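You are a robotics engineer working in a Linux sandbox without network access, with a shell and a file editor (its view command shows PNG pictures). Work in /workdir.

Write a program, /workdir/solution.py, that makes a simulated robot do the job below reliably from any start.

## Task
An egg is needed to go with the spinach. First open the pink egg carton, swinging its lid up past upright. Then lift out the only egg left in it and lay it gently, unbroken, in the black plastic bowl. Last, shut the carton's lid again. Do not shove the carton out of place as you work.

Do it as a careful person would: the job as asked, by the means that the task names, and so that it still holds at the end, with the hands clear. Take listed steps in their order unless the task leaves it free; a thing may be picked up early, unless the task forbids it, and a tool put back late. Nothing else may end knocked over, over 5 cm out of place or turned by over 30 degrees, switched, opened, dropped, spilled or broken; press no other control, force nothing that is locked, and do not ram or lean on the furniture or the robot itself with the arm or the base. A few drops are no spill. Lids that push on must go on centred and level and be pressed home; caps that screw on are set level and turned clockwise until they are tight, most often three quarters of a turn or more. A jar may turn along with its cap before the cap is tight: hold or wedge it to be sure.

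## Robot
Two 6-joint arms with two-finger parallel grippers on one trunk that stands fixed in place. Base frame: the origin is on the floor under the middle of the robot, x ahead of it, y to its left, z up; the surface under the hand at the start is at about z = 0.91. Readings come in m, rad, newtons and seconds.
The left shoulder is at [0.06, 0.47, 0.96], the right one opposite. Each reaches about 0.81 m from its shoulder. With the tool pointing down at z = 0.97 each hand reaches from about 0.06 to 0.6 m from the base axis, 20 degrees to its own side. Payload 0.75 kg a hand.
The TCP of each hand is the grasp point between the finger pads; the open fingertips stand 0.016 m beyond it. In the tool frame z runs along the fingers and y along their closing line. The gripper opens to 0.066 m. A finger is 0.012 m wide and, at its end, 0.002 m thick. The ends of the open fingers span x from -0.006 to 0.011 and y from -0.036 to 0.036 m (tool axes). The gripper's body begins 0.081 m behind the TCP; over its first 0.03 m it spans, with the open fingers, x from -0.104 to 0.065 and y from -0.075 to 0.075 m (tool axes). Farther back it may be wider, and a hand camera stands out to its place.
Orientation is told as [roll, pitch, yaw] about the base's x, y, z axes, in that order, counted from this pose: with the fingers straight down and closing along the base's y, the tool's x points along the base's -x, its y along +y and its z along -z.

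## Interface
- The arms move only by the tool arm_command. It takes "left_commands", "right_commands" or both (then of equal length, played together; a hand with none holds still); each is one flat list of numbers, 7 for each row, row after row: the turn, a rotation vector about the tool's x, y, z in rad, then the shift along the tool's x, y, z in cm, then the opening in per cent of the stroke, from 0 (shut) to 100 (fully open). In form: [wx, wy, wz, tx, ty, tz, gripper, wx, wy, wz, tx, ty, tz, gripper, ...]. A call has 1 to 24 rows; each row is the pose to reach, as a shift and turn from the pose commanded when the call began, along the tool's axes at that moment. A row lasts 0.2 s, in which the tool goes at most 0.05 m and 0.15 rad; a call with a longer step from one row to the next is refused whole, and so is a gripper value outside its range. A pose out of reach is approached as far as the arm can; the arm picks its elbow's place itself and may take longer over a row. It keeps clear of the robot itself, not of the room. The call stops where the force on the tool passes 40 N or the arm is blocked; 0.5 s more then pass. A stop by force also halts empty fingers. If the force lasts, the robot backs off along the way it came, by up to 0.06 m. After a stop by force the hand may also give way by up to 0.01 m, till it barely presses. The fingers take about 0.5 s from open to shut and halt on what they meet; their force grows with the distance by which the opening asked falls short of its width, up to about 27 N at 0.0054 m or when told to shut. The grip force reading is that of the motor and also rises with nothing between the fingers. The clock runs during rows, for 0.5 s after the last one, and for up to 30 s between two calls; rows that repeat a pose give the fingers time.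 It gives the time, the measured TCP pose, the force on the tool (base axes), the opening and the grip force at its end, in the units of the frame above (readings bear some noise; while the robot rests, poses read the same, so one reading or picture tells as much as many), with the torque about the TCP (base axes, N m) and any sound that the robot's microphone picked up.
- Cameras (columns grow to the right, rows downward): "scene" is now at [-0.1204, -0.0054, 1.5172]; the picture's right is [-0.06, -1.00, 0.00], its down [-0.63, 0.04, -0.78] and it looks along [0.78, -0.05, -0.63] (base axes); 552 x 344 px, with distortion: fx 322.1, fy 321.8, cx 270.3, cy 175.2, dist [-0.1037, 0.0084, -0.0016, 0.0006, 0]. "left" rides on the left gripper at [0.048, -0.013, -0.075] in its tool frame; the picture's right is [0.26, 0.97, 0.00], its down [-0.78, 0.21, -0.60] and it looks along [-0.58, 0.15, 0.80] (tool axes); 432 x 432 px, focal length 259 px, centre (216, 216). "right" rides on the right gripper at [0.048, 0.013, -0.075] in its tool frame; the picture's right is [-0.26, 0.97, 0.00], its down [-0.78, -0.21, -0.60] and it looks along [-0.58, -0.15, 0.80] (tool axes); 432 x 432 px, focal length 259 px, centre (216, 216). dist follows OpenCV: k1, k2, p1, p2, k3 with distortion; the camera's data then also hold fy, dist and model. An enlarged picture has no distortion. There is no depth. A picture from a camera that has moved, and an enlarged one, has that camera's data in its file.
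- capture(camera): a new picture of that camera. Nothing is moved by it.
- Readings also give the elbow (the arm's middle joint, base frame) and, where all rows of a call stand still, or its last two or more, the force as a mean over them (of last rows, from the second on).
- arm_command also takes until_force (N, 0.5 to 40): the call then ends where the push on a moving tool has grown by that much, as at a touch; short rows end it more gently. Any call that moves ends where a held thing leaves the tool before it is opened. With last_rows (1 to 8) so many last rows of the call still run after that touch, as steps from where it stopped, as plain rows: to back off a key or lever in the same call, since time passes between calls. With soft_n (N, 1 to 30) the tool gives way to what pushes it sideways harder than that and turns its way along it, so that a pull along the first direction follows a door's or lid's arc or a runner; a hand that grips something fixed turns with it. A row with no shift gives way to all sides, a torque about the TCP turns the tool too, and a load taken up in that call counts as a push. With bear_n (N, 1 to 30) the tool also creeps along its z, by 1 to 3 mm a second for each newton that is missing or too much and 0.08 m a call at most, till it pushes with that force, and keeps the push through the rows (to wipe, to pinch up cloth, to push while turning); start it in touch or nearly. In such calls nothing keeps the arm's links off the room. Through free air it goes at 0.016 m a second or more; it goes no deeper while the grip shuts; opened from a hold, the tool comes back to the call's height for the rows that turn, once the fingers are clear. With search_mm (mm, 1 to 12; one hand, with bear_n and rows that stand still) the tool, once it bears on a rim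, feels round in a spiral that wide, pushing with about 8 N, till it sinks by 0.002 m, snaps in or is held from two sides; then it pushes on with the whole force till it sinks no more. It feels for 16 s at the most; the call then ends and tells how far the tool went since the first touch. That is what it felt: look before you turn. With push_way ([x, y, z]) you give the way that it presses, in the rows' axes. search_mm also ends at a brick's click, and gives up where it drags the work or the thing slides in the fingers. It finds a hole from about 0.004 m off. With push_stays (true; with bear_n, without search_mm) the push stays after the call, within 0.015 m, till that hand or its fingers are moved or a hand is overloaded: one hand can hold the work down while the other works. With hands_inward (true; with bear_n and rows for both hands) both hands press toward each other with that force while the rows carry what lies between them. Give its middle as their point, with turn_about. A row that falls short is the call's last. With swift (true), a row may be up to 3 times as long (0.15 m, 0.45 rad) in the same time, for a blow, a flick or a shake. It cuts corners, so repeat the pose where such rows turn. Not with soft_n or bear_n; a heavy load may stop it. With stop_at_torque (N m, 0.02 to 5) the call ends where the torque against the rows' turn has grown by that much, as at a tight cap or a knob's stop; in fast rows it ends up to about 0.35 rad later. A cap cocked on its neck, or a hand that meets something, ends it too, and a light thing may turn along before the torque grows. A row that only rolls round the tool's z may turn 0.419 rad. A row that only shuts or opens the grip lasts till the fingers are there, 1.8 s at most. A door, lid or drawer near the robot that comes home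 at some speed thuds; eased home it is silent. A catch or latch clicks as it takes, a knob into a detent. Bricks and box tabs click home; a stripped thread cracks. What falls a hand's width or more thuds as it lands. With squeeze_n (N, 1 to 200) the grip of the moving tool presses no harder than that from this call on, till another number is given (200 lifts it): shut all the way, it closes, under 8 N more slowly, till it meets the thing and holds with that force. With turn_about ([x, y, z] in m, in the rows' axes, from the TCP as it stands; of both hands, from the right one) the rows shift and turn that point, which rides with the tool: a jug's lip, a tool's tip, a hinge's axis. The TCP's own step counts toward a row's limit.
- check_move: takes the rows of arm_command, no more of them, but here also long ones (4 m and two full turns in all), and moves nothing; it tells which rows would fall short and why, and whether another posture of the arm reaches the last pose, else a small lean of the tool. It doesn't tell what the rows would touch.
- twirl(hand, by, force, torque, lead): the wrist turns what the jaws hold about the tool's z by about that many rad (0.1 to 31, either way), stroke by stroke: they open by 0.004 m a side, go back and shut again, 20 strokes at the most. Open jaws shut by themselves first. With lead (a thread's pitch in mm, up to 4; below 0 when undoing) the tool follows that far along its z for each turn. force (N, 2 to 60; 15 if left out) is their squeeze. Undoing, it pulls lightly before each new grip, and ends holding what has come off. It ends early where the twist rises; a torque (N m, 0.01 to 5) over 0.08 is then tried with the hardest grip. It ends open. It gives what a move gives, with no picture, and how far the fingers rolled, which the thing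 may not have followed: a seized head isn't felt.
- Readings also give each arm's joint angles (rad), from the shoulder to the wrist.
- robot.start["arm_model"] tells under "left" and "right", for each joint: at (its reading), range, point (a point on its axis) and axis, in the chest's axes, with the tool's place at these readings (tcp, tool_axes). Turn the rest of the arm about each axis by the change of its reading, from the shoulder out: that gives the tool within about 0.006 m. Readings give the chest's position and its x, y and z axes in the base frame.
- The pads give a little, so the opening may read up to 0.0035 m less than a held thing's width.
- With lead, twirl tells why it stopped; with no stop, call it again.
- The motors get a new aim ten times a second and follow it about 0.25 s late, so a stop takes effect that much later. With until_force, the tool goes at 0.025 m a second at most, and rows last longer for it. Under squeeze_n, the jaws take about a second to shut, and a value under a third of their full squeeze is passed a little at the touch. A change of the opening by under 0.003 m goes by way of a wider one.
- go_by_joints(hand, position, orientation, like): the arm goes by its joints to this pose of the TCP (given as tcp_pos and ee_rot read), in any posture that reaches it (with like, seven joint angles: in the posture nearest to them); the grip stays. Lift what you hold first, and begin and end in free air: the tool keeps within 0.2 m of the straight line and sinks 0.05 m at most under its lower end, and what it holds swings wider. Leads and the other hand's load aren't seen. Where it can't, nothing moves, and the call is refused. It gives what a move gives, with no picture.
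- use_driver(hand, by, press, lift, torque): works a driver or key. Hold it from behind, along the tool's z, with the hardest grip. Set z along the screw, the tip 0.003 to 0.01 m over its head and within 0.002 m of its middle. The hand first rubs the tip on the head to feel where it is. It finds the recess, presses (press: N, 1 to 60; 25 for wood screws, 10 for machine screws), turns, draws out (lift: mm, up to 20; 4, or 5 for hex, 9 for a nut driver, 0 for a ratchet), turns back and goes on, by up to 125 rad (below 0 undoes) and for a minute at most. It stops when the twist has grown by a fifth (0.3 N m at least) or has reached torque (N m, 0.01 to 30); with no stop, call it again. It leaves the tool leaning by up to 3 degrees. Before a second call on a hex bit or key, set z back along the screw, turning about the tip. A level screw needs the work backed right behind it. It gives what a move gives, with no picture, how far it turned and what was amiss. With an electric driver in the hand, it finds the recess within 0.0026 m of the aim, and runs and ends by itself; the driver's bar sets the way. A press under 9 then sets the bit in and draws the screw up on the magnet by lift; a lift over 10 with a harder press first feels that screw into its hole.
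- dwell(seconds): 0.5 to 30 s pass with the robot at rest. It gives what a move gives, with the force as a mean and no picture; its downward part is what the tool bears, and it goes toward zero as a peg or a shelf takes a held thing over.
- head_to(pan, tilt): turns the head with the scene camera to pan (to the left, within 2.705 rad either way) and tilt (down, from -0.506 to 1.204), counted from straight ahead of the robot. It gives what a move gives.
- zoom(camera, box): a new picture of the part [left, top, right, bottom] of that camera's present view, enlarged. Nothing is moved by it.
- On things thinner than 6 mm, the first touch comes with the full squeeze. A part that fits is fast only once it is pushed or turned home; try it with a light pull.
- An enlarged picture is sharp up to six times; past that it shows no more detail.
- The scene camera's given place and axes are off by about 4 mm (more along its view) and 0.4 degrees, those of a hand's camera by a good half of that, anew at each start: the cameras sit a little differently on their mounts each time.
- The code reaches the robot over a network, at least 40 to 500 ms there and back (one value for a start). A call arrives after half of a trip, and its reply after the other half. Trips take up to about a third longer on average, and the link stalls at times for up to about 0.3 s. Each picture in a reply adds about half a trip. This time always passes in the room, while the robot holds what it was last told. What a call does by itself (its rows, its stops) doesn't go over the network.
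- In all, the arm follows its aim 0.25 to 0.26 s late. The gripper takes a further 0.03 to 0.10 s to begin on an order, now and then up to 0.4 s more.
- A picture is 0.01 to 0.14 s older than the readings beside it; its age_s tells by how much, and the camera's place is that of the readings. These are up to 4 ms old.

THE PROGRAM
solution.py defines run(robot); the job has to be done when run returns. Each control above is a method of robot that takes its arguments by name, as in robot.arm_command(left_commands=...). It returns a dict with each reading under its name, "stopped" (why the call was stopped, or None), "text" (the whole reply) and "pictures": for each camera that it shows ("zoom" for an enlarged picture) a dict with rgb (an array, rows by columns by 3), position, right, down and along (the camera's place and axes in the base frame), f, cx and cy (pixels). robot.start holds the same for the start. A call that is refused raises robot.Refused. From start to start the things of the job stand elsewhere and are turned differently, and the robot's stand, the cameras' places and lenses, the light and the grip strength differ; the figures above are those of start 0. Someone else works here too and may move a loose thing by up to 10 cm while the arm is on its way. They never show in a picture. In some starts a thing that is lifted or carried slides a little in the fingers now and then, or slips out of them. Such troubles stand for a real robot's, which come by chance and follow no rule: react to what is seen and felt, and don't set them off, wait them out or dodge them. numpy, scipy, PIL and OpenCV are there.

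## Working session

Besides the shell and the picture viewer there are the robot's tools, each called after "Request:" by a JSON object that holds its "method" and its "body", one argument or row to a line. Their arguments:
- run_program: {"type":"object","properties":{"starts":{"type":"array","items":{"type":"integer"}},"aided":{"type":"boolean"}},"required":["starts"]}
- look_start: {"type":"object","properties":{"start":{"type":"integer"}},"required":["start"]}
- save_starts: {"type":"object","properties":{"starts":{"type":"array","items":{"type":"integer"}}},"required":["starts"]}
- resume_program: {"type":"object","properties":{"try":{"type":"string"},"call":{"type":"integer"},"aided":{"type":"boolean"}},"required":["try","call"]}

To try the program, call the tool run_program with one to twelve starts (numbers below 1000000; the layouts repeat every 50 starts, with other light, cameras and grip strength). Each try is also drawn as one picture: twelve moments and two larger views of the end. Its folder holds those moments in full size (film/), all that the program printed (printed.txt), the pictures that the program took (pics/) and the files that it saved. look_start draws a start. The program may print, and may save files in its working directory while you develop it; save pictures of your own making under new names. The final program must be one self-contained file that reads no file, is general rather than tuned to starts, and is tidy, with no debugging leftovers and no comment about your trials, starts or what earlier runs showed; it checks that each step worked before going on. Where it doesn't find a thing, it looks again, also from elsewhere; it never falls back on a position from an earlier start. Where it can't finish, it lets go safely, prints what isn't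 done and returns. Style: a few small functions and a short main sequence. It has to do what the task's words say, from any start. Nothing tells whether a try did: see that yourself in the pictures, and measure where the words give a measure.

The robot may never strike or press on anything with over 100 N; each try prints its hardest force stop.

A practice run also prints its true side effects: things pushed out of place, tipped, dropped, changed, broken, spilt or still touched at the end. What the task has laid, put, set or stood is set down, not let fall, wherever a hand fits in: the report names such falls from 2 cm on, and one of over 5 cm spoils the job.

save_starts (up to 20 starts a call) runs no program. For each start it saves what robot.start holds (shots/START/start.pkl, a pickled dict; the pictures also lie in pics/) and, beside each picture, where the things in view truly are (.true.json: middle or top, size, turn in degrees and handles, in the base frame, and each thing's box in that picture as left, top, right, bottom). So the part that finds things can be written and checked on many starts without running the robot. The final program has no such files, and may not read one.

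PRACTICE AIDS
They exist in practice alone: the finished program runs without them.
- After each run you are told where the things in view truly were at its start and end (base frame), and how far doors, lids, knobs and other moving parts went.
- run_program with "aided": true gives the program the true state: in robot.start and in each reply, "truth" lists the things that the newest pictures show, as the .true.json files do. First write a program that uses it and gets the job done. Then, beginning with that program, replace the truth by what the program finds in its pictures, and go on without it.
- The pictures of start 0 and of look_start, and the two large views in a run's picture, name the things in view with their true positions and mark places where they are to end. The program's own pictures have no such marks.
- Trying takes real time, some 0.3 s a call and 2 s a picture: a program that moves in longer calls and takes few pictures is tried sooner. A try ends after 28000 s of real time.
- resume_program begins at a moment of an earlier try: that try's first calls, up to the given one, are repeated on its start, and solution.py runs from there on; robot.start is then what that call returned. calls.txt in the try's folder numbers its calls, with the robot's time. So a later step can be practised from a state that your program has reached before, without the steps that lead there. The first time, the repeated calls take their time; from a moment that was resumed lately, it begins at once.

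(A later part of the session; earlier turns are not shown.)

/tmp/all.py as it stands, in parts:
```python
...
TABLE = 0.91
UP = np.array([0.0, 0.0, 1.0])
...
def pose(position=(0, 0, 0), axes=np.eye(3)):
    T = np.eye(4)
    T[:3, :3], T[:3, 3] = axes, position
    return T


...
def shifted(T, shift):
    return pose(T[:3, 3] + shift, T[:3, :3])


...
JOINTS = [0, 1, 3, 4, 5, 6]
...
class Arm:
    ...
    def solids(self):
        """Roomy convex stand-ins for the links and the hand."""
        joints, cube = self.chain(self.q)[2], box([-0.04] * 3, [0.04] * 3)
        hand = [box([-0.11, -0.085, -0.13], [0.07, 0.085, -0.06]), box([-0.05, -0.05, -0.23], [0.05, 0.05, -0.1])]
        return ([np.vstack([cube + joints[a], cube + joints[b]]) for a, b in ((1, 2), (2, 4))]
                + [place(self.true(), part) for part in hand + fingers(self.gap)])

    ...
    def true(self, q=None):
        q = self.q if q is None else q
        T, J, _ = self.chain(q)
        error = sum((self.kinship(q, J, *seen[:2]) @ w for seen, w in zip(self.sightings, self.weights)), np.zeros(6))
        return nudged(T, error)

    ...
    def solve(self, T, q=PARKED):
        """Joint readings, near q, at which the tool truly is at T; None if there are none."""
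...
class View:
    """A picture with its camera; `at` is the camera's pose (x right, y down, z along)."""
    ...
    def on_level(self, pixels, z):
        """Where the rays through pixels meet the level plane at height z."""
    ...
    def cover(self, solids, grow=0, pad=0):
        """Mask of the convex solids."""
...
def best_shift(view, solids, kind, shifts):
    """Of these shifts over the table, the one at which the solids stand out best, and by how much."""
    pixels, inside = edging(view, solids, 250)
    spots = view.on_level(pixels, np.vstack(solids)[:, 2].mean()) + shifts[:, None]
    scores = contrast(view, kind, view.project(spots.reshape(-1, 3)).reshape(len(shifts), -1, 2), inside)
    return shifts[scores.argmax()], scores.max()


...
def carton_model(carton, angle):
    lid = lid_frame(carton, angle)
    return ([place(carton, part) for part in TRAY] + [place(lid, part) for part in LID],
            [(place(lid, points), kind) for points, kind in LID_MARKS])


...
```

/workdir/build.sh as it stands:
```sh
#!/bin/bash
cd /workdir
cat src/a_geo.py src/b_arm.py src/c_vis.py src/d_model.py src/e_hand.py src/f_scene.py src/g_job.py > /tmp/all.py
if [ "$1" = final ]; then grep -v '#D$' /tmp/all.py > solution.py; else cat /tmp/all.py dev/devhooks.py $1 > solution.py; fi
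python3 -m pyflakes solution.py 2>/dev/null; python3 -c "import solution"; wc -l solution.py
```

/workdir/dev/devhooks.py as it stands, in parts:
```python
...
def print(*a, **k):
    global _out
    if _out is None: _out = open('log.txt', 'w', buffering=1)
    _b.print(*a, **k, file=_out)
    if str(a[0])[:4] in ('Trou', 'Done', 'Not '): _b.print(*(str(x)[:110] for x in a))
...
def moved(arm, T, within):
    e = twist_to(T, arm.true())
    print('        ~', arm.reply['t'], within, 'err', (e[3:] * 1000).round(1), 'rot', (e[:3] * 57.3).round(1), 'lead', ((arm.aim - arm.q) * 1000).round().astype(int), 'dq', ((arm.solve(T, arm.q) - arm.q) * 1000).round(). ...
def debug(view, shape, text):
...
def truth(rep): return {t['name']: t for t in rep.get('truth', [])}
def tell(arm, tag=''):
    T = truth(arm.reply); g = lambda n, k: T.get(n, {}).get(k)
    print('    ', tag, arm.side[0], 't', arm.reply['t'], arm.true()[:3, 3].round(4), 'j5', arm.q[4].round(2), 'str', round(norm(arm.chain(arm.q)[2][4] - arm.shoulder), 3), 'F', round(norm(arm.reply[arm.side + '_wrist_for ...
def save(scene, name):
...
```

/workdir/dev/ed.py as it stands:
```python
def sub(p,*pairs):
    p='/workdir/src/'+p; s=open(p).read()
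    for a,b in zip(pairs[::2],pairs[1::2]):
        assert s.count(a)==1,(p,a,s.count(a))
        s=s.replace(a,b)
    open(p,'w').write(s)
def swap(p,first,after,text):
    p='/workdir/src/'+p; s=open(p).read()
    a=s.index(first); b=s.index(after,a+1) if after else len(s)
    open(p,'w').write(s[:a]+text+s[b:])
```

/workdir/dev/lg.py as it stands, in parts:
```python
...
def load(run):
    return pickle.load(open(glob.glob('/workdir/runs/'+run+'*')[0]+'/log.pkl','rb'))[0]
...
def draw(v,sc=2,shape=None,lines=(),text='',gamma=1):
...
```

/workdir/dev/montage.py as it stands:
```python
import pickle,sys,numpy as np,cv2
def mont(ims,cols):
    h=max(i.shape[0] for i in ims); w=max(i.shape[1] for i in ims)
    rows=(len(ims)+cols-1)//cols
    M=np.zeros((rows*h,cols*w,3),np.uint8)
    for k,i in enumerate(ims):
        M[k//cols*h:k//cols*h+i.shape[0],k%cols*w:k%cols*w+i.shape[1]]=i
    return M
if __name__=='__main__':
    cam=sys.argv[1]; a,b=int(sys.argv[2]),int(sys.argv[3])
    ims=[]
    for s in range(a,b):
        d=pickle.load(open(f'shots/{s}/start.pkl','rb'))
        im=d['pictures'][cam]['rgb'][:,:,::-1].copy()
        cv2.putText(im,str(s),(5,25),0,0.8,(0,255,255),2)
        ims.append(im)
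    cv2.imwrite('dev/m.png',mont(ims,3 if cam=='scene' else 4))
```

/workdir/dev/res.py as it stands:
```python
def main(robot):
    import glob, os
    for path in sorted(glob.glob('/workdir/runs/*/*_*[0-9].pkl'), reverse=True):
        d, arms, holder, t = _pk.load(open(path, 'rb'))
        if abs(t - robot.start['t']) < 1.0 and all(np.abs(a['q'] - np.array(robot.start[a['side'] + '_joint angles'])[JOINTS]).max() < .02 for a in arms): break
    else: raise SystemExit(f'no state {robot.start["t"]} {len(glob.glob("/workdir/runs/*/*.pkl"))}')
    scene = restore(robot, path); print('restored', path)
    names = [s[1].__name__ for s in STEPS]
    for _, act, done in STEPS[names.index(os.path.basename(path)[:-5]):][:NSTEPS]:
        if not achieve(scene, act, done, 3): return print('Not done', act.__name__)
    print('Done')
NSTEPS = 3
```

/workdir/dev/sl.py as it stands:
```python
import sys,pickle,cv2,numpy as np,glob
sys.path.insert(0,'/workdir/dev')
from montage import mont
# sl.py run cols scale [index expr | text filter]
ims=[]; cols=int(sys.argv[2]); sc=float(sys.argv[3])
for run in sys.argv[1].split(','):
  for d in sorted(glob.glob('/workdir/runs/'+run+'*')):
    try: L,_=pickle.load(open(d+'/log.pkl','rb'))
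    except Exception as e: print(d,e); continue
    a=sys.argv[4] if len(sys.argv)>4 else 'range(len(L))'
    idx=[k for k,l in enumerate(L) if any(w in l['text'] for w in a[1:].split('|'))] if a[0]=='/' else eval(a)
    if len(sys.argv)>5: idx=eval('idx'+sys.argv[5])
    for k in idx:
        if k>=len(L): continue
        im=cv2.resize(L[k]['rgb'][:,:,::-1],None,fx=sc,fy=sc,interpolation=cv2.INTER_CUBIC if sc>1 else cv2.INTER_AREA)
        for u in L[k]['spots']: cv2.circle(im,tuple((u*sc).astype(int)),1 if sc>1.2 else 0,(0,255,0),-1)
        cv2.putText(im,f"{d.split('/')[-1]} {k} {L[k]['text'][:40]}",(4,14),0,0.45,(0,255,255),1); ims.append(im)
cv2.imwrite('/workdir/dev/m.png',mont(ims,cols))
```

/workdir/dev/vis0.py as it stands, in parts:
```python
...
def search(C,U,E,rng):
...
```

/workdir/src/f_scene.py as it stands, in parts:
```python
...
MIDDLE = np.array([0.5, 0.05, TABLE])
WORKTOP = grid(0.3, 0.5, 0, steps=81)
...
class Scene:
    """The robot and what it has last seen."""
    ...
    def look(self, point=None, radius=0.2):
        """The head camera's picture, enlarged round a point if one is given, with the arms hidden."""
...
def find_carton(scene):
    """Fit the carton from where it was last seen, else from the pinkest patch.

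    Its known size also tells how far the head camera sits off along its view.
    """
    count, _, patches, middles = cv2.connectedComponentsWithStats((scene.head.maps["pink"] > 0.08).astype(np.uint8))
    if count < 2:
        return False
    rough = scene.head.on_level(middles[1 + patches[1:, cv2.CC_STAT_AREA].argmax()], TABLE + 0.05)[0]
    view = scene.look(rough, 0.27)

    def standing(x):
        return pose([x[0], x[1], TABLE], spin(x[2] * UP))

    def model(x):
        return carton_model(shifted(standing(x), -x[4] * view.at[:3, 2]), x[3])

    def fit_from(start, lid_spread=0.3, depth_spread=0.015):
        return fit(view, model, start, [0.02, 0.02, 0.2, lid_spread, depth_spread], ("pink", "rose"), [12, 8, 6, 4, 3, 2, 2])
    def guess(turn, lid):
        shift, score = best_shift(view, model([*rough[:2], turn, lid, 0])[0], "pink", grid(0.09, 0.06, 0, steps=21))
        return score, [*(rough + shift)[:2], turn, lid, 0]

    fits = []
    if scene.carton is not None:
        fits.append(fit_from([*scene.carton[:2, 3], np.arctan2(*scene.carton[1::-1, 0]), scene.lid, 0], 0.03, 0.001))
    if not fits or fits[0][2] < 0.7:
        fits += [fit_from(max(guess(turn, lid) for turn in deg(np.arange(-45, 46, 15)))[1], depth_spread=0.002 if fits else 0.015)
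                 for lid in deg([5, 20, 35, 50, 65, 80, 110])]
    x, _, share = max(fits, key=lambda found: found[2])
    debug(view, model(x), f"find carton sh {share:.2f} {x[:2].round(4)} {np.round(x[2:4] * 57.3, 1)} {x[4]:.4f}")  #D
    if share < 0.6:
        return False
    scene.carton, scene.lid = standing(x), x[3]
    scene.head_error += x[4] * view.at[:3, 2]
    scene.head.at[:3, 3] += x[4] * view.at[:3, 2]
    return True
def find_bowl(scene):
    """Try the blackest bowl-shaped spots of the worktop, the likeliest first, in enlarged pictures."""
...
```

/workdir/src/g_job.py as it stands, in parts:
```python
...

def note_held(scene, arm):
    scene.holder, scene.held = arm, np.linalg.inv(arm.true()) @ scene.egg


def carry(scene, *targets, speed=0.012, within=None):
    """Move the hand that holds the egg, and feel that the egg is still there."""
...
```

```bash
cd /workdir && ls shots | wc -l; python3 - <<'EOF'
import glob,re
for d in sorted(glob.glob('runs/01[89]*')+glob.glob('runs/02*')):
    L=open(d+'/log.txt').read().splitlines()
    for k,l in enumerate(L):
        if 'tip-egg' in l and 'gripped' in L[k+1]:
            g=L[k+1]; c=next(x for x in L[k+2:] if 'carried' in x)
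            f=lambda s:(float(re.search(r'\[.*?(\S+)\s*\]',s).group(1))-float(re.search(r'egg \[.*?, .*?, (.*?)\]',s).group(1)))*1000
            p=next(x for x in L[k::-1] if 'plan pick' in x)
            print(d[5:],p[p.rindex('['):],l.split('egg')[1],re.search(r'gap (\S+)',g).group(1),re.search(r'gap (\S+)',c).group(1),'%.0f %.0f'%(f(g),f(c)))
EOF
```

```text
40
018_start13 [ 0.41  0.12 -0.91]  [2.4 1.  1.3] 0.0391 0.0392 16 15
018_start4 [ 0.31 -0.   -0.95]  [-0.4  0.6 -0.2] 0.0409 0.0409 14 14
018_start8 [ 0.53  0.   -0.85]  [3.8 0.6 1.9] 0.0405 0.0404 16 16
019_start11 [ 0.55  0.15 -0.82]  [2.7 1.6 1.6] 0.0391 0.0391 15 14
019_start14 [ 0.55  0.15 -0.82]  [2.7 0.4 1.1] 0.039 0.039 15 16
019_start3 [ 0.37  0.   -0.93]  [1.2 1.6 0.8] 0.0409 0.0404 15 15
019_start6 [ 0.37 -0.   -0.93]  [1.5 1.2 0.1] 0.0408 0.0402 14 15
019_start7 [ 0.37  0.01 -0.93]  [-0.   0.2  0. ] 0.0407 0.0405 16 15
019_start9 [ 0.37 -0.   -0.93]  [-0.9  1.2 -0.8] 0.0405 0.0406 14 14
020_start0 [ 0.37  0.   -0.93]  [-0.3  1.1  0.4] 0.0423 0.0407 16 15
020_start15 [ 0.37  0.   -0.93]  [ 1.3 -0.4  1.1] 0.0407 0.0405 15 15
020_start16 [ 0.37  0.   -0.93]  [0.7 0.1 1.3] 0.0407 0.0408 16 14
020_start17 [ 0.55  0.15 -0.82]  [3.6 0.8 2.8] 0.0393 0.0393 16 16
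020_start18 [ 0.56 -0.14 -0.82]  [ 1.8 -0.5  2.2] 0.0403 0.0403 16 15
020_start19 [ 0.37  0.   -0.93]  [1.1 0.8 1.4] 0.0438 0.0407 16 16
021_start1 [ 0.37  0.   -0.93]  [1.1 1.  1.2] 0.0407 0.0407 16 16
021_start10 [ 0.65 -0.16 -0.74]  [ 4.6 -2.5  4.6] 0.0393 0.0393 16 17
021_start15 [ 0.37  0.   -0.93]  [0.3 1.3 0.2] 0.0407 0.0407 14 14
021_start17 [ 0.55  0.16 -0.82]  [3.1 1.5 3.2] 0.0392 0.0392 16 15
021_start2 [ 0.56 -0.14 -0.82]  [ 3.5 -0.1  0.5] 0.0405 0.0405 16 16
022_start58 [ 0.67  0.   -0.74]  [5.4 1.1 3.2] 0.0405 0.0405 15 15
022_start58 [ 0.37  0.02 -0.93]  [  1.5   0.8 -12.2] 0.0391 0.0391 5 4
022_start63 [ 0.55  0.15 -0.82]  [3.1 0.1 0.9] 0.0394 0.0394 15 15
022_start63 [ 0.32  0.2  -0.93]  [  1.8   2.2 -11.2] 0.0405 0.0403 5 7
022_start67 [ 0.55  0.16 -0.82]  [ 3.7 -0.5  2.7] 0.0442 0.0099 15 69
```

```bash
cd /workdir && python3 - <<'EOF'
import sys; sys.path.insert(0,'dev')
from ed import *
sub('g_job.py','''            note_held(scene, arm)
            return carry(scene, lifted, speed=0.008)
''','''            note_held(scene, arm)
            carry(scene, shifted(arm.true(), 0.005 * UP), speed=0.001)      # lets a finger slip off the cell's wall
            return carry(scene, lifted, speed=0.008)
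''')
sub('f_scene.py','''    count, _, patches, middles = cv2.connectedComponentsWithStats((scene.head.maps["pink"] > 0.08).astype(np.uint8))
    if count < 2:
        return False
    rough = scene.head.on_level(middles[1 + patches[1:, cv2.CC_STAT_AREA].argmax()], TABLE + 0.05)[0]
    view = scene.look(rough, 0.27)
''','''    rough = MIDDLE + best_shift(scene.head, carton_model(pose(MIDDLE), scene.lid or 0)[0], "pink", WORKTOP)[0]
    view = scene.look(rough + 0.05 * UP, 0.27)
''','else from the pinkest patch.','else from the pinkest spot of the worktop.')
EOF
./build.sh; cat > dev/t_rough.py <<'EOF'
import sys,glob,pickle,json
sys.path.insert(0,'/workdir/dev')
from lg import *
ims=[]
class R: pass
for d in sorted(glob.glob('/workdir/shots/*'),key=lambda d:int(d.split('/')[-1])):
    r=R(); r.start=pickle.load(open(d+'/start.pkl','rb')); T={t['name']:t for t in (lambda j:j if isinstance(j,list) else next(v for v in j.values() if isinstance(v,list)))(json.load(open(d+'/pics/000_scene.true.json')))}
    s=Scene(r); v=View(r.start['pictures']['scene']); v.hidden=v.cover([p for a in s.arms for p in a.solids()],grow=3)
    o=[]
    ref=T.get('egg carton') or T.get('egg carton lid')
    for kind in ('pink','rose'):
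        sh,sc=best_shift(v,carton_model(pose(MIDDLE),0)[0],kind,WORKTOP)
        far=WORKTOP[np.abs((WORKTOP-sh)[:,:2]/[.1,.25]).max(1)>1]
        o.append('%s %.0f/%.0f'%(((MIDDLE+sh-ref['centre'])[:2]*1000).round().astype(int) if ref else '?',sc*1000,best_shift(v,carton_model(pose(MIDDLE),0)[0],kind,far)[1]*1000))
    print(d.split('/')[-1],*o,end=' | ')
    if d.endswith(('/65','/101','/107')): ims+=[draw(v,1),cv2.cvtColor(np.clip(v.maps['pink']*600+100,0,255).astype(np.uint8),cv2.COLOR_GRAY2BGR)]
cv2.imwrite('/workdir/dev/m.png',mont(ims,2))
EOF
python3 dev/t_rough.py
```

```text
1111 solution.py
0 [-18  -5] 123/39 [-18  -5] 97/21 | 1 [-8 -5] 102/40 [ 0 -5] 85/27 | 2 [ 5 -5] 93/68 [13 -5] 85/27 | 3 [ 5 -5] 98/24 [ 5 -5] 74/22 | 4 [  8 -18] 79/37 [  8 -18] 62/18 | 5 [-10  -5] 93/32 [-3 -5] 96/31 | 6 [-15  -5] 90/45 [-8 -5] 65/32 | 7 [0 8] 94/36 [ 0 -5] 87/29 | 8 [7 8] 51/34 [ 7 -5] 43/16 | 9 [-8 -5] 96/32 [ 0 -5] 94/25 | 10 [13  8] 108/63 [20  8] 134/50 | 11 [ -3 -17] 55/32 [ 13 -17] 53/18 | 12 [-8  8] 54/24 [0 8] 29/18 | 13 [  2 -17] 100/61 [  2 -17] 94/27 | 14 [27  8] 67/37 [27 -5] 67/26 | 15 [-8 -5] 97/42 [ 0 -5] 91/31 | 16 [-10 -17] 106/36 [ -3 -17] 91/28 | 17 [-3 -5] 71/28 [ 5 -5] 54/15 | 18 [-3 -5] 99/26 [-3 -5] 78/10 | 19 [-15  -5] 99/38 [-8 -5] 76/24 | 65 [ 8 -5] 81/47 [15 -5] 71/36 | 100 [-3 -5] 105/44 [-3 -5] 96/35 | 101 [-8  8] 111/36 [ 0 -5] 116/26 | 102 [-10  -5] 164/89 [-3 -5] 156/42 | 103 [-3  8] 89/30 [-3  8] 91/29 | 104 [-8 -5] 80/40 [-8 -5] 74/38 | 105 [-10  -5] 90/26 [-10  -5] 65/15 | 106 [ -8 -17] 84/32 [  0 -17] 77/33 | 107 [ 0 -5] 101/33 [  8 -17] 72/28 | 108 [30 -5] 45/35 [37 -5] 50/23 | 109 [  0 -17] 119/38 [  0 -17] 102/31 | 110 [5 8] 128/74 [5 8] 116/26 | 111 [  5 -17] 60/37 [ 13 -17] 48/21 | 112 [ 0 -5] 119/37 [ 0 -5] 115/28 | 113 [ 17 -17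] 94/48 [ 24 -17] 101/23 | 114 [ 5 -5] 69/42 [20 -5] 56/18 | 115 [ 0 -5] 89/35 [  0 -17] 85/37 | 116 [-3 -5] 109/39 [-3 -5] 98/32 | 117 [  2 -17] 81/59 [ 10 -17] 76/30 | 118 [5 8] 99/72 [13  8] 77/30 | 
```

```bash
cd /workdir && python3 - <<'EOF'
import sys; sys.path.insert(0,'dev')
from ed import *
sub('f_scene.py','scene.lid or 0)[0], "pink", WORKTOP)','scene.lid or 0)[0], "rose", WORKTOP)')
EOF
./build.sh; cat > dev/t_rb.py <<'EOF'
import sys,glob,pickle,json
sys.path.insert(0,'/workdir/dev')
from lg import *
class R: pass
for d in sorted(glob.glob('/workdir/shots/*'),key=lambda d:int(d.split('/')[-1])):
    r=R(); r.start=pickle.load(open(d+'/start.pkl','rb')); T={t['name']:t for t in (lambda j:j if isinstance(j,list) else next(v for v in j.values() if isinstance(v,list)))(json.load(open(d+'/pics/000_scene.true.json')))}
    s=Scene(r); v=View(r.start['pictures']['scene']); v.hidden=v.cover([p for a in s.arms for p in a.solids()],grow=3)
    s.head=v; P=[]
    def look(p,rad): P.append(p); return v
    s.look=look; out=[]; S.debug=lambda v,sh,t: out.append(t)
    ok=find_bowl(s); ref=T.get('black plastic bowl')
    print(d.split('/')[-1],len(P),((P[-1]-ref['centre'])[:2]*1000).round().astype(int) if ref else '?',out[-1].split()[3],end=' | ')
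EOF
python3 dev/t_rb.py
```

```text
1111 solution.py
0 1 [-10   1] 0.68 | 1 1 [-3  0] 0.66 | 2 1 [7 0] 0.81 | 3 1 [8 0] 0.56 | 4 2 [8 0] 0.74 | 5 1 [ -3 -12] 0.64 | 6 1 [-9 -1] 0.58 | 7 1 [3 7] 0.64 | 8 1 [-1  0] 0.69 | 9 1 [2 7] 0.71 | 10 1 [13  6] 0.74 | 11 1 [11 -5] 0.50 | 12 1 [0 6] 0.75 | 13 4 [-221 -596] 0.19 | 14 4 [-241 -210] 0.15 | 15 1 [-8 -3] 0.64 | 16 1 [-1 -6] 0.52 | 17 4 [-216 -556] 0.20 | 18 1 [-9  0] 0.60 | 19 1 [-7 -3] 0.62 | 65 1 [4 5] 0.80 | 100 1 [2 2] 0.61 | 101 1 [-3  7] 0.70 | 102 1 [-4  1] 0.71 | 103 1 [4 3] 0.63 | 104 1 [-6  2] 0.65 | 105 1 [-2  3] 0.75 | 106 1 [ -4 -10] 0.56 | 107 1 [  2 -11] 0.60 | 108 1 [15 10] 0.80 | 109 1 [-3  2] 0.77 | 110 1 [1 5] 0.70 | 111 1 [ 4 -6] 0.82 | 112 4 [-105   26] 0.07 | 113 1 [11  2] 0.70 | 114 1 [7 6] 0.77 | 115 1 [-1 -2] 0.64 | 116 1 [-1  2] 0.66 | 117 4 [-260 -563] 0.16 | 118 1 [6 3] 0.73 | 
```

Request:
{"method": "run_program", "body": {
  "starts": [65,67,108,111,113,114],
  "aided": true
}}

```text
start 65: the program ran to its end; ended at 290 s after 129 calls; force stops 0; side effects: none; picture: runs/024_start65/film.png
truly, at the start (base frame, m): egg carton lid middle [0.503, -0.22, 0.979], turned to 6.8 degrees (shut 0.0, open 165.0); black plastic bowl middle [0.397, 0.172, 0.939], turned 94.0 degrees; egg carton middle [0.5, -0.22, 0.93], turned -90.0 degrees
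truly, at the end (base frame, m): egg carton lid middle [0.497, -0.216, 0.973], turned to -0.0 degrees (shut 0.0, open 165.0); egg middle [0.399, 0.18, 0.934], turned -125.0 degrees; black plastic bowl middle [0.397, 0.172, 0.939], turned 94.0 degrees; spinach leaf middle [0.622, -0.567, 0.979], turned 10.0 degrees; spinach leaf middle [0.629, -0.58, 0.98], turned -169.0 degrees; spinach leaf middle [0.639, -0.54, 0.971], turned -47.0 degrees; spinach leaf middle [0.643, -0.529, 0.977], turned -42.0 degrees; egg carton middle [0.497, -0.216, 0.93], turned -88.0 degrees; spinach leaf middle [0.63, -0.612, 0.974], turned -140.0 degrees; spinach leaf middle [0.667, -0.508, 0.973], turned 107.0 degrees; spinach leaf middle [0.668, -0.515, 0.975], turned 104.0 degrees; spinach leaf middle [0.642, -0.624, 0.967], turned -154.0 degrees; spinach leaf middle [0.654, -0.64, 0.972], turned -126.0 degrees; spinach leaf middle [0.679, -0.564, 0.971], turned -22.0 degrees; spinach leaf middle [0.662, -0.636, 0.973], turned -133.0 degrees; spinach leaf middle [0.686, -0.597, 0.982], turned 121.0 degrees
truly, parts that move: egg carton lid turns from 0 (shut) to 165 (open) degrees: 6.8 at the start, -0 to 108.7 on the way, -0 at the end; seasoning jar flip lid turns from 0 (shut) to 150 (open) degrees: -0 at the start, -0 to -0 on the way, -0 at the end
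Trouble: the left hand does not see the egg where it was
Done: the egg lies in the bowl and the carton is shut.

start 67: the program ran to its end; ended at 257 s after 132 calls; force stops 0; side effects: none; picture: runs/024_start67/film.png
truly, at the start (base frame, m): egg carton lid middle [0.603, -0.17, 0.979], turned to 6.8 degrees (shut 0.0, open 165.0); black plastic bowl middle [0.532, 0.157, 0.939], turned -105.0 degrees; egg carton middle [0.6, -0.17, 0.93], turned -90.0 degrees
truly, at the end (base frame, m): egg carton lid middle [0.591, -0.164, 0.973], turned to -0.0 degrees (shut 0.0, open 165.0); egg middle [0.533, 0.165, 0.934], turned -107.0 degrees; black plastic bowl middle [0.533, 0.156, 0.939], turned -105.0 degrees
truly, parts that move: egg carton lid turns from 0 (shut) to 165 (open) degrees: 6.8 at the start, -0 to 107.4 on the way, -0 at the end; seasoning jar flip lid turns from 0 (shut) to 150 (open) degrees: -0 at the start, -0 to -0 on the way, -0 at the end
Done: the egg lies in the bowl and the carton is shut.

start 108: the program ran to its end; ended at 264 s after 121 calls; force stops 0; side effects: none; picture: runs/024_start108/film.png
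truly, at the start (base frame, m): egg carton lid middle [0.653, -0.22, 0.979], turned to 6.8 degrees (shut 0.0, open 165.0); black plastic bowl middle [0.5, 0.108, 0.939], turned -2.0 degrees; egg carton middle [0.65, -0.22, 0.93], turned -90.0 degrees
truly, at the end (base frame, m): egg carton lid middle [0.64, -0.213, 0.973], turned to -0.0 degrees (shut 0.0, open 165.0); egg middle [0.515, 0.106, 0.933], turned -103.0 degrees; black plastic bowl middle [0.502, 0.121, 0.939], turned -8.0 degrees
truly, parts that move: egg carton lid turns from 0 (shut) to 165 (open) degrees: 6.8 at the start, -0 to 109.5 on the way, -0 at the end; seasoning jar flip lid turns from 0 (shut) to 150 (open) degrees: -0 at the start, -0 to -0 on the way, -0 at the end
Done: the egg lies in the bowl and the carton is shut.

start 111: the program ran to its end; ended at 229 s after 115 calls; force stops 0; side effects: none; picture: runs/024_start111/film.png
truly, at the start (base frame, m): egg carton lid middle [0.603, -0.17, 0.979], turned to 6.8 degrees (shut 0.0, open 165.0); black plastic bowl middle [0.49, 0.187, 0.939], turned -72.0 degrees; egg carton middle [0.6, -0.17, 0.93], turned -90.0 degrees
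truly, at the end (base frame, m): egg carton lid middle [0.598, -0.165, 0.973], turned to -0.0 degrees (shut 0.0, open 165.0); egg middle [0.49, 0.183, 0.933], turned -110.0 degrees; black plastic bowl middle [0.49, 0.187, 0.939], turned -72.0 degrees
truly, parts that move: egg carton lid turns from 0 (shut) to 165 (open) degrees: 6.8 at the start, -0 to 109.6 on the way, -0 at the end; seasoning jar flip lid turns from 0 (shut) to 150 (open) degrees: -0 at the start, -0 to -0 on the way, -0 at the end
Done: the egg lies in the bowl and the carton is shut.

start 113: the program ran to its end; ended at 239 s after 113 calls; force stops 0; side effects: none; picture: runs/024_start113/film.png
truly, at the start (base frame, m): egg carton lid middle [0.603, -0.17, 0.979], turned to 6.8 degrees (shut 0.0, open 165.0); black plastic bowl middle [0.539, 0.202, 0.939], turned 101.0 degrees
truly, at the end (base frame, m): egg carton lid middle [0.604, -0.175, 0.973], turned to -0.0 degrees (shut 0.0, open 165.0); egg middle [0.54, 0.209, 0.934], turned -100.0 degrees; black plastic bowl middle [0.539, 0.202, 0.939], turned 101.0 degrees
truly, parts that move: egg carton lid turns from 0 (shut) to 165 (open) degrees: 6.8 at the start, -0 to 107.9 on the way, -0 at the end; seasoning jar flip lid turns from 0 (shut) to 150 (open) degrees: -0 at the start, -0 to -0 on the way, -0 at the end
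Done: the egg lies in the bowl and the carton is shut.

start 114: the program ran to its end; ended at 224 s after 119 calls; force stops 0; side effects: none; picture: runs/024_start114/film.png
truly, at the start (base frame, m): egg carton lid middle [0.603, -0.17, 0.979], turned to 6.8 degrees (shut 0.0, open 165.0); black plastic bowl middle [0.488, 0.216, 0.939], turned 168.0 degrees; egg carton middle [0.6, -0.17, 0.93], turned -90.0 degrees
truly, at the end (base frame, m): egg carton lid middle [0.592, -0.164, 0.973], turned to -0.0 degrees (shut 0.0, open 165.0); egg middle [0.486, 0.205, 0.933], turned -106.0 degrees; black plastic bowl middle [0.488, 0.216, 0.939], turned 168.0 degrees
truly, parts that move: egg carton lid turns from 0 (shut) to 165 (open) degrees: 6.8 at the start, -0 to 109.9 on the way, -0 at the end; seasoning jar flip lid turns from 0 (shut) to 150 (open) degrees: -0 at the start, -0 to -0 on the way, -0 at the end
Done: the egg lies in the bowl and the carton is shut.
```

```bash
cd /workdir && python3 dev/su.py 024; grep -v '^        ~' runs/024_start108/log.txt | grep -E 'bowl|plan|carried|released' | cut -c1-200 | sed 's/| lid.*egg/egg/'; cat >> dev/t_rb.py <<'EOF'
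    if not ok: print('\n   ',[((p-ref['centre'])[:2]*1000).round().astype(int) for p in P],out[0][18:50])
EOF
python3 dev/t_rb.py | grep '^    '  | cut -c1-150
```

```text
024_start108 | ct open+1,+0 grip+2,+1 grip+1,+0 pinc-6,+3 turn-8,+7 pres-10,+7 | lid 105.7 109.5 63.0 -0.0 | gap 0.0387 0.0451 | F28 str0.577 | ease r0.15 r0.35 r0.62 l0.5 r0.11 r0.23 | c0.83 | e0.83 | b0.70 | fc0.91 fb0.70 fe2.25/0.18/1.67 | lay 0.934@92
024_start111 | ct open+0,+0 grip+1,+2 grip+1,+0 pinc-2,+1 turn-2,+5 pres-2,+5 | lid 105.2 109.6 64.7 -0.0 | gap 0.0393 0.0432 | F23 str0.559 | ease r0.3 r0.32 r0.44 l0.37 r0.2 r0.31 | c0.85 | e0.69 | b0.88 | fc0.77 fb0.79 fe2.03/0.19/1.04 | lay 0.934@104
024_start113 | ct open+0,+0 grip+3,+2 grip+5,+1 pinc+3,+1 turn+4,-5 pres+4,-5 | lid 103.4 107.9 63.2 -0.0 | gap 0.0442 0.0415 | F26 str0.563 | ease r0.32 r0.27 r0.45 l0.41 r0.25 r0.32 | c0.81 | e0.78 | b0.84 | fc0.85 fb0.70 fe1.90/0.24/1.57 | lay 0.936@102
024_start114 | ct open+1,+0 grip+1,+2 grip+0,+1 pinc-3,+1 turn-9,+6 pres-8,+6 | lid 105.1 109.9 63.6 -0.0 | gap 0.0393 0.0425 | F28 str0.561 | ease r0.31 r0.32 r0.49 l0.58 r0.2 r0.3 | c0.88 | e0.81 | b0.87 | fc0.87 fb0.78 fe1.84/0.11/0.85 | lay 0.933@105
024_start65 | ct open+0,+0 grip+1,+0 grip+1,-1 pinc-1,+0 turn-3,+4 pres-3,+4 | lid 104.6 108.7 62.6 -0.0 | gap 0.0406 0.0414 | F20 str0.505 | ease r0.33 r0.63 r0.57 r0.57 l0.81 r0.33 r0.26 | c0.81 | e0.75 | b0.88 | fc0.78 fb0.83 fe1.84/0.16/0.90 | lay 0.934@112
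024_start67 | ct open+1,+0 grip+1,+1 grip+0,+0 pinc-4,+1 turn-8,+5 pres-9,+6 | lid 104.5 107.4 61.7 -0.0 | gap 0.0391 0.0428 | F28 str0.563 | ease r0.3 r0.29 r0.44 l0.29 r0.23 r0.34 | c0.83 | e0.85 | b0.88 | fc0.89 fb0.73 fe1.74/0.09/1.47 | lay 0.934@94
   plan open the lid right 0.15 [ 0.756 -0.233  1.052] [ 0.96  0.   -0.27]
  [6] find bowl sh 0.70 [0.76, 0.2, 0.24, 0.33] [0.5146 0.1134]
   plan pick up the egg right 0.35 [ 0.637 -0.193  1.016] [ 0.64  0.18 -0.74]
     carried r t 85.8 [ 0.6415 -0.1917  0.9661] j5 0.96 str 0.557 F 9 gap 0.0387 10.2 egg [0.628, -0.196, 0.951] 3 
     carried r t 88.9 [ 0.6356 -0.1933  1.0093] j5 0.79 str 0.537 F 28 gap 0.0387 9.8 egg [0.624, -0.197, 0.993] 10 
   plan hand the egg over right 0.62 [ 0.487 -0.014  1.018] [ 0.    0.88 -0.47]
     carried r t 97.7 [ 0.4859 -0.0147  1.0129] j5 0.96 str 0.521 F 7 gap 0.0387 10.4 egg [0.463, -0.007, 1.006] 63 
   plan lay the egg down left 0.5 [0.516 0.112 0.941] [ 0.39 -0.31 -0.87]
     carried l t 154.5 [0.4832 0.1345 1.0319] j5 0.96 str 0.5 F 7 gap 0.0451 9.4 egg [0.473, 0.134, 1.018] 91 
  [13] bowl left sh 0.70 r [ 7.4 -0.  -0.4] t [-6.8 -4.9 -3.8] ex [] sd [1.2 1.6 1. ]
     carried l t 160.9 [0.5143 0.1111 0.9826] j5 0.86 str 0.515 F 6 gap 0.0451 9.5 egg [0.512, 0.11, 0.974] 92 
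     carried l t 162.8 [0.5154 0.1129 0.9565] j5 0.77 str 0.504 F 7 gap 0.0451 8.9 egg [0.514, 0.113, 0.946] 92 
     carried l t 164.9 [0.5154 0.1115 0.9429] j5 0.74 str 0.501 F 8 gap 0.0451 8.9 egg [0.514, 0.112, 0.934] 92 
     released l t 166.6 [0.5146 0.1118 0.9405] j5 0.74 str 0.5 F 7 gap 0.0567 0.1 egg [0.518, 0.115, 0.935] 100 
  [15] find bowl sh 0.81 [0.76, 0.25, 0.33, 0.32] [0.5166 0.1268]
   plan pinch the lid right 0.11 [ 0.669 -0.303  1.039] [0.98 0.   0.21]
   plan press the lid right 0.23 [ 0.637 -0.326  1.014] [ 0.79  0.   -0.62]
Done: the egg lies in the bowl and the carton is shut.
    [array([ 284, -681]), array([ 251, -369]), array([-312, -427]), array([-221, -596])] [0.29, 0.17, 0.17, 0.25] [ 0.845
    [array([-239, -355]), array([-209, -676]), array([-249, -438]), array([-241, -210])] [0.11, 0.13, 0.1, 0.11] [ 0.2489
    [array([-301, -390]), array([ 254, -272]), array([-290, -543]), array([-216, -556])] [0.2, 0.15, 0.16, 0.17] [ 0.2319
    [array([33, 45]), array([ 179, -262]), array([-31, -28]), array([-105,   26])] [0.27, 0.04, 0.29, 0.48] [0.5397
    [array([ 299, -624]), array([  30, -558]), array([-294, -376]), array([-260, -563])] [0.16, 0.12, 0.32, 0.21] [ 0.841
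```

View /workdir/runs/024_start108/film.png

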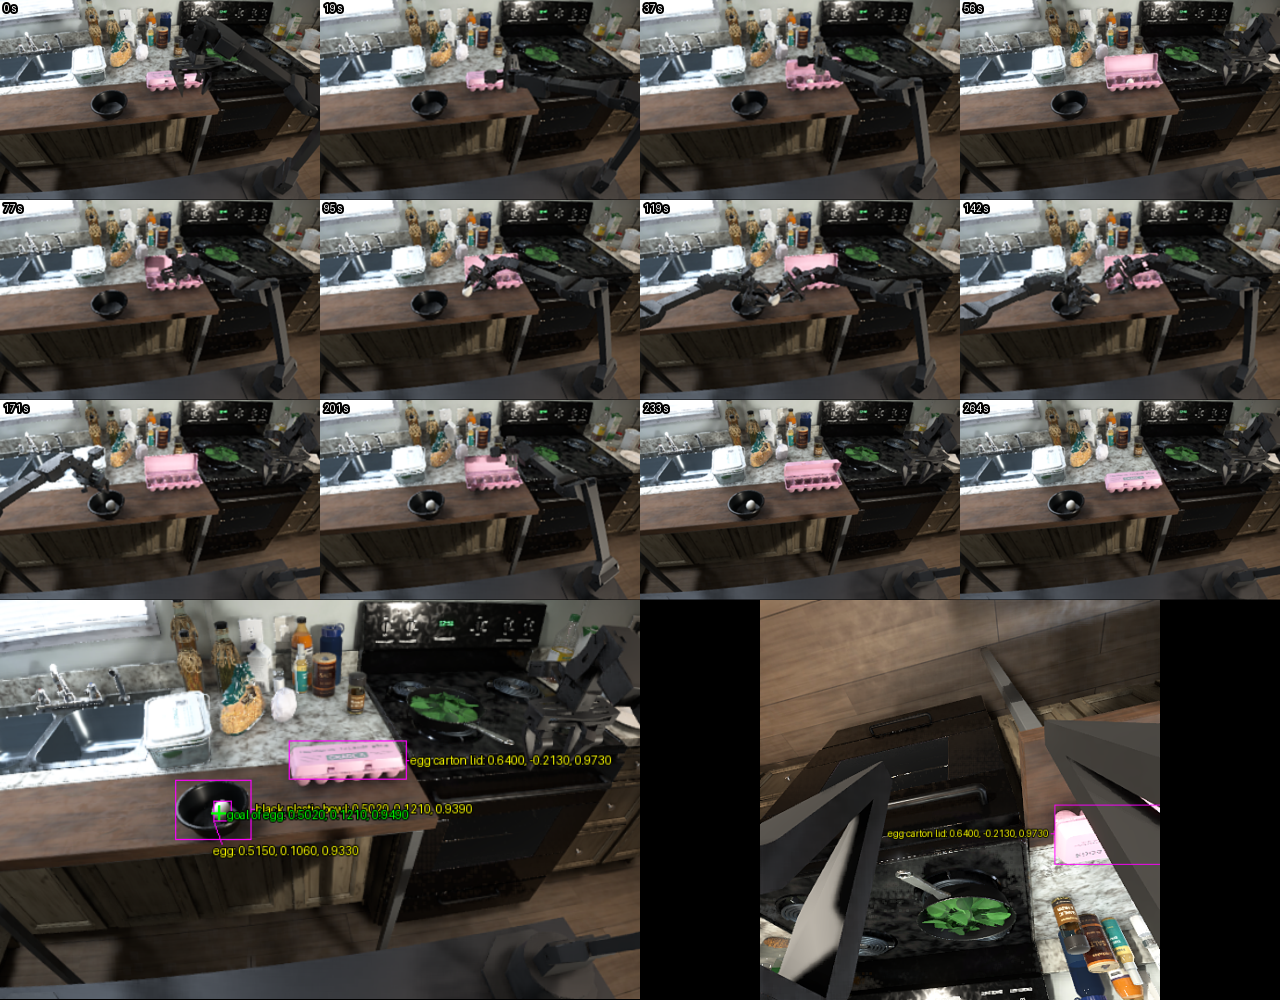

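```bash
cd /workdir && sed -i "s/'egg', g('egg', 'centre'), g('egg', 'tilt'))/'egg', g('egg', 'centre'), g('egg', 'tilt'), 'bowl', g('black plastic bowl', 'centre'))/" dev/devhooks.py && python3 - <<'EOF'
import re
p='/workdir/dev/devhooks.py'; s=open(p).read()
s=s.replace("arm.solve(T, arm.q) is not None else None)","arm.solve(T, arm.q) is not None else None, 'bowl', truth(arm.reply).get('black plastic bowl', {}).get('centre'))")
open(p,'w').write(s)
EOF
grep saved runs/024_start108/log.txt; grep -n ' 5[0-9]\.[0-9] s' runs/024_start108/calls.txt | head; sed -i 's/^NSTEPS = 3/NSTEPS = 1/' dev/res.py; ./build.sh dev/res.py; python3 - <<'EOF'
import sys,pickle; sys.path.insert(0,'/workdir/dev')
from lg import *
class R: pass
ims=[]
for n in (13,112):
    r=R(); r.start=pickle.load(open(f'/workdir/shots/{n}/start.pkl','rb')); s=Scene(r); v=View(r.start['pictures']['scene']); v.hidden=v.cover([p for a in s.arms for p in a.solids()],grow=3)
    im=draw(v,1); im[v.hidden,2]=160; ims+=[im,cv2.cvtColor(np.clip((v.maps['black']+.3)*800,0,255).astype(np.uint8),cv2.COLOR_GRAY2BGR)]
cv2.imwrite('/workdir/dev/m.png',mont(ims,2))
EOF
```

```text
saved open_lid6 4.2
saved move_egg6 54.4
saved shut_lid6 175.3
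saved shut_lid5 232.3
23:23 52.5 s arm_command
24:24 54.4 s arm_command
25:25 54.8 s capture
26:26 55.5 s zoom
27:27 56.1 s capture
28:28 56.9 s zoom
29:29 58.2 s zoom
30:30 59.2 s zoom
1123 solution.py
```

View /workdir/dev/m.png

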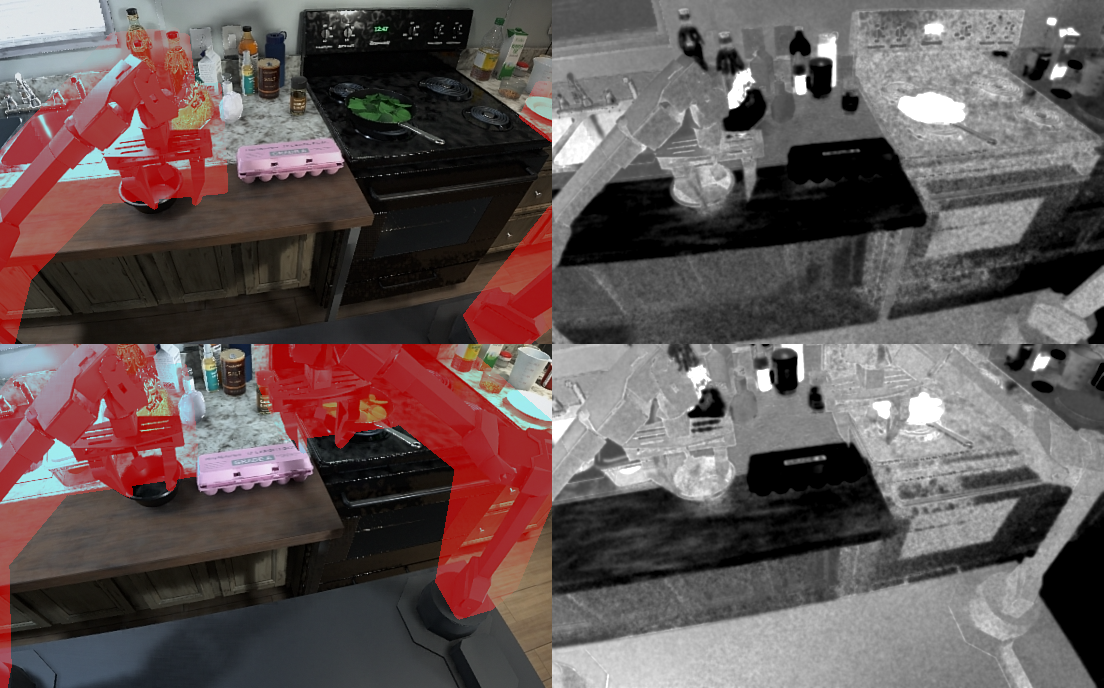

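Request:
{"method": "resume_program", "body": {
  "try": "024_start108",
  "call": 24,
  "aided": true
}}

```text
start 108: the program ran to its end; ended at 164 s after 74 calls; force stops 0; side effects: none; picture: runs/025_start108/film.png
truly, at the start (base frame, m): egg carton lid middle [0.653, -0.22, 0.979], turned to 6.8 degrees (shut 0.0, open 165.0); black plastic bowl middle [0.5, 0.108, 0.939], turned -2.0 degrees; egg carton middle [0.65, -0.22, 0.93], turned -90.0 degrees
truly, at the end (base frame, m): egg carton lid middle [0.74, -0.22, 0.995], turned to 105.7 degrees (shut 0.0, open 165.0); egg middle [0.627, -0.196, 0.945], turned -138.0 degrees; black plastic bowl middle [0.5, 0.108, 0.939], turned -2.0 degrees
truly, parts that move: egg carton lid turns from 0 (shut) to 165 (open) degrees: 6.8 at the start, 6.8 to 105.7 on the way, 105.7 at the end; seasoning jar flip lid turns from 0 (shut) to 150 (open) degrees: -0 at the start, -0 to -0 on the way, -0 at the end
Trouble: cannot find the carton
Trouble: cannot find the carton
Trouble: cannot find the carton
Trouble: cannot find the carton
Not done move_egg
```

```bash
cd /workdir && head -12 runs/025_start108/log.txt | cut -c1-200; ls runs | tail -12 | tr '\n' ' '; python3 dev/sl.py 025_start108 3 0.8 '[0,1,2]'
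```

```text
restored /workdir/runs/024_start67/move_egg6.pkl
  [0] find carton sh 0.47 [ 0.6723 -0.2172] [1.2 5.5] 0.0016
  [1] find carton sh 0.49 [ 0.6668 -0.219 ] [0.2 9.2] 0.0018
  [2] find carton sh 0.48 [ 0.673 -0.218] [1.1 5.7] 0.0024
  [3] find carton sh 0.44 [ 0.6734 -0.2188] [0.4 8. ] 0.0018
  [4] find carton sh 0.44 [ 0.7045 -0.2172] [ 0.2 84.2] 0.0014
Trouble: cannot find the carton
  [5] find carton sh 0.44 [ 0.667  -0.2186] [ 0.3 17.1] -0.0002
  [6] find carton sh 0.49 [ 0.6668 -0.219 ] [0.2 9.1] 0.0020
  [7] find carton sh 0.46 [ 0.673  -0.2179] [1.2 5.6] 0.0023
  [8] find carton sh 0.54 [ 0.6741 -0.218 ] [0.9 4.5] 0.0029
  [9] find carton sh 0.44 [ 0.6709 -0.2179] [0.8 6.2] 0.0021
021_start2 022_start58 022_start63 022_start65 022_start67 024_start108 024_start111 024_start113 024_start114 024_start65 024_start67 025_start108 
```

View /workdir/dev/m.png

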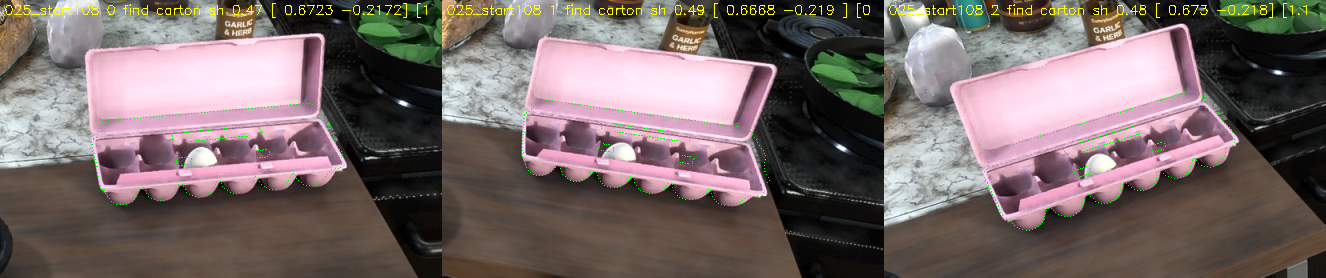

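```bash
cd /workdir && python3 - <<'EOF'
import sys; sys.path.insert(0,'dev')
from ed import *
sub('f_scene.py','''[1], depth_spread=0.002 if fits else 0.015)
''','''[1])
''')
p='dev/res.py'; s=open(p).read()
s=s.replace("if abs(t - robot.start['t']) < 1.0 and all(np.abs(a['q'] - np.array(robot.start[a['side'] + '_joint angles'])[JOINTS]).max() < .02 for a in arms): break","if abs(t - robot.start['t']) < 0.15 and all(np.abs(a['q'] - np.array(robot.start[a['side'] + '_joint angles'])[JOINTS]).max() < .002 for a in arms): break")
open(p,'w').write(s)
EOF
./build.sh dev/res.py
```

```text
1123 solution.py
```

Request:
{"method": "resume_program", "body": {
  "try": "024_start108",
  "call": 24,
  "aided": true
}}

```text
start 108: the program crashed; ended at 55 s after 0 calls; force stops 0; side effects: none; picture: runs/026_start108/film.png
truly, at the start (base frame, m): egg carton lid middle [0.653, -0.22, 0.979], turned to 6.8 degrees (shut 0.0, open 165.0); black plastic bowl middle [0.5, 0.108, 0.939], turned -2.0 degrees; egg carton middle [0.65, -0.22, 0.93], turned -90.0 degrees
truly, at the end (base frame, m): egg carton lid middle [0.74, -0.22, 0.995], turned to 105.7 degrees (shut 0.0, open 165.0); egg middle [0.627, -0.196, 0.945], turned -138.0 degrees; black plastic bowl middle [0.5, 0.108, 0.939], turned -2.0 degrees
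truly, parts that move: egg carton lid turns from 0 (shut) to 165 (open) degrees: 6.8 at the start, 6.8 to 105.7 on the way, 105.7 at the end
no state 54.4 211
```

```bash
cd /workdir && head -1 runs/026_start108/log.txt; grep -A40 'plan hand' runs/026_start108/log.txt | sed -e 's/| lid.*egg/egg/' -e 's/lead.*bowl/bowl/' | cut -c1-170
```

```text
head: cannot open 'runs/026_start108/log.txt' for reading: No such file or directory
grep: runs/026_start108/log.txt: No such file or directory
```

```bash
cd /workdir && sed -i "s/< 0.15 and all/< 0.01 and all/; s/\.max() < \.002 for/.max() < .02 for/" dev/res.py && ./build.sh dev/res.py
```

```text
1123 solution.py
```

Request:
{"method": "resume_program", "body": {
  "try": "024_start108",
  "call": 24,
  "aided": true
}}

```text
start 108: the program crashed; ended at 116 s after 31 calls; force stops 0; side effects: egg is still touched; picture: runs/027_start108/film.png
truly, at the start (base frame, m): egg carton lid middle [0.653, -0.22, 0.979], turned to 6.8 degrees (shut 0.0, open 165.0); black plastic bowl middle [0.5, 0.108, 0.939], turned -2.0 degrees; egg carton middle [0.65, -0.22, 0.93], turned -90.0 degrees
truly, at the end (base frame, m): egg carton lid middle [0.743, -0.221, 0.995], turned to 106.0 degrees (shut 0.0, open 165.0); egg middle [0.465, -0.006, 1.004], turned -140.0 degrees; black plastic bowl middle [0.5, 0.108, 0.939], turned -2.0 degrees; egg carton middle [0.654, -0.221, 0.93], turned -90.0 degrees; spinach leaf middle [0.796, 0.272, 0.918], turned -69.0 degrees; spinach leaf middle [0.864, 0.21, 0.918], turned 0.0 degrees; salad tub lid middle [0.875, 0.248, 0.999], turned 11.0 degrees; clear salad tub middle [0.867, 0.24, 0.952], turned 5.0 degrees
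truly, parts that move: egg carton lid turns from 0 (shut) to 165 (open) degrees: 6.8 at the start, 6.8 to 106 on the way, 106 at the end; seasoning jar flip lid turns from 0 (shut) to 150 (open) degrees: -0 at the start, -0 to -0 on the way, -0 at the end
Traceback (most recent call last):
  File "solution.py", line 1110, in run
    try: main(robot)
         ~~~~^^^^^^^
  File "solution.py", line 1121, in main
    if not achieve(scene, act, done, 3): return print('Not done', act.__name__)
           ~~~~~~~^^^^^^^^^^^^^^^^^^^^^
  File "solution.py", line 1042, in achieve
    act(scene)
    ~~~^^^^^^^
  File "solution.py", line 994, in move_egg
    hand_over(scene)
    ~~~~~~~~~^^^^^^^
  File "solution.py", line 954, in hand_over
    scene.sight_egg(taker, wide=True)
    ~~~~~~~~~~~~~~~^^^^^^^^^^^^^^^^^^
  File "solution.py", line 626, in sight_egg
    lean = sight(arm, "egg", lambda move, *lean: egg_model(move @ leant(self.egg, *lean)), ("white",) * 2,
  File "solution.py", line 545, in sight
    view, tool = hand_view(arm), arm.true()
                 ~~~~~~~~~^^^^^
  File "solution.py", line 531, in hand_view
    arm.mount = find_mount(arm, [view, View(arm.robot.start["pictures"][arm.side])])
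                                            ~~~~~~~~~~~~~~~~~~~~~~~~~~~^^^^^^^^^^
KeyError: 'left'
```

```bash
cd /workdir && head -1 runs/027_start108/log.txt; grep -A40 'plan hand' runs/027_start108/log.txt | sed -e 's/| lid.*egg/egg/' -e 's/lead.*bowl/bowl/' | cut -c1-170
```

```text
restored /workdir/runs/024_start108/move_egg6.pkl
   plan hand the egg over right 0.62 [ 0.487 -0.015  1.017] [ 0.    0.88 -0.47]
        ~ 104.7 None err [ 1.4 -0.9 -2.2] rot [-0.5 -0.  -0.2] bowl [0.5, 0.108, 0.939]
     carried r t 104.7 [ 0.4882 -0.0155  1.0145] j5 0.96 str 0.522 F 4 gap 0.0388 9.4 egg [0.467, -0.006, 1.008] 63 bowl [0.5, 0.108, 0.939] 
        ~ 114.3 None err [ 1.5  2.1 -7.1] rot [1.  0.3 0.1] bowl [0.5, 0.108, 0.939]
```

```bash
cd /workdir && sed -i "s/    names = \[s\[1\]/    robot.start['pictures'] = {s: robot.capture(camera=s)['pictures'][s] for s in ('left', 'right')}\n    names = [s[1]/" dev/res.py && ./build.sh dev/res.py
```

```text
1124 solution.py
```

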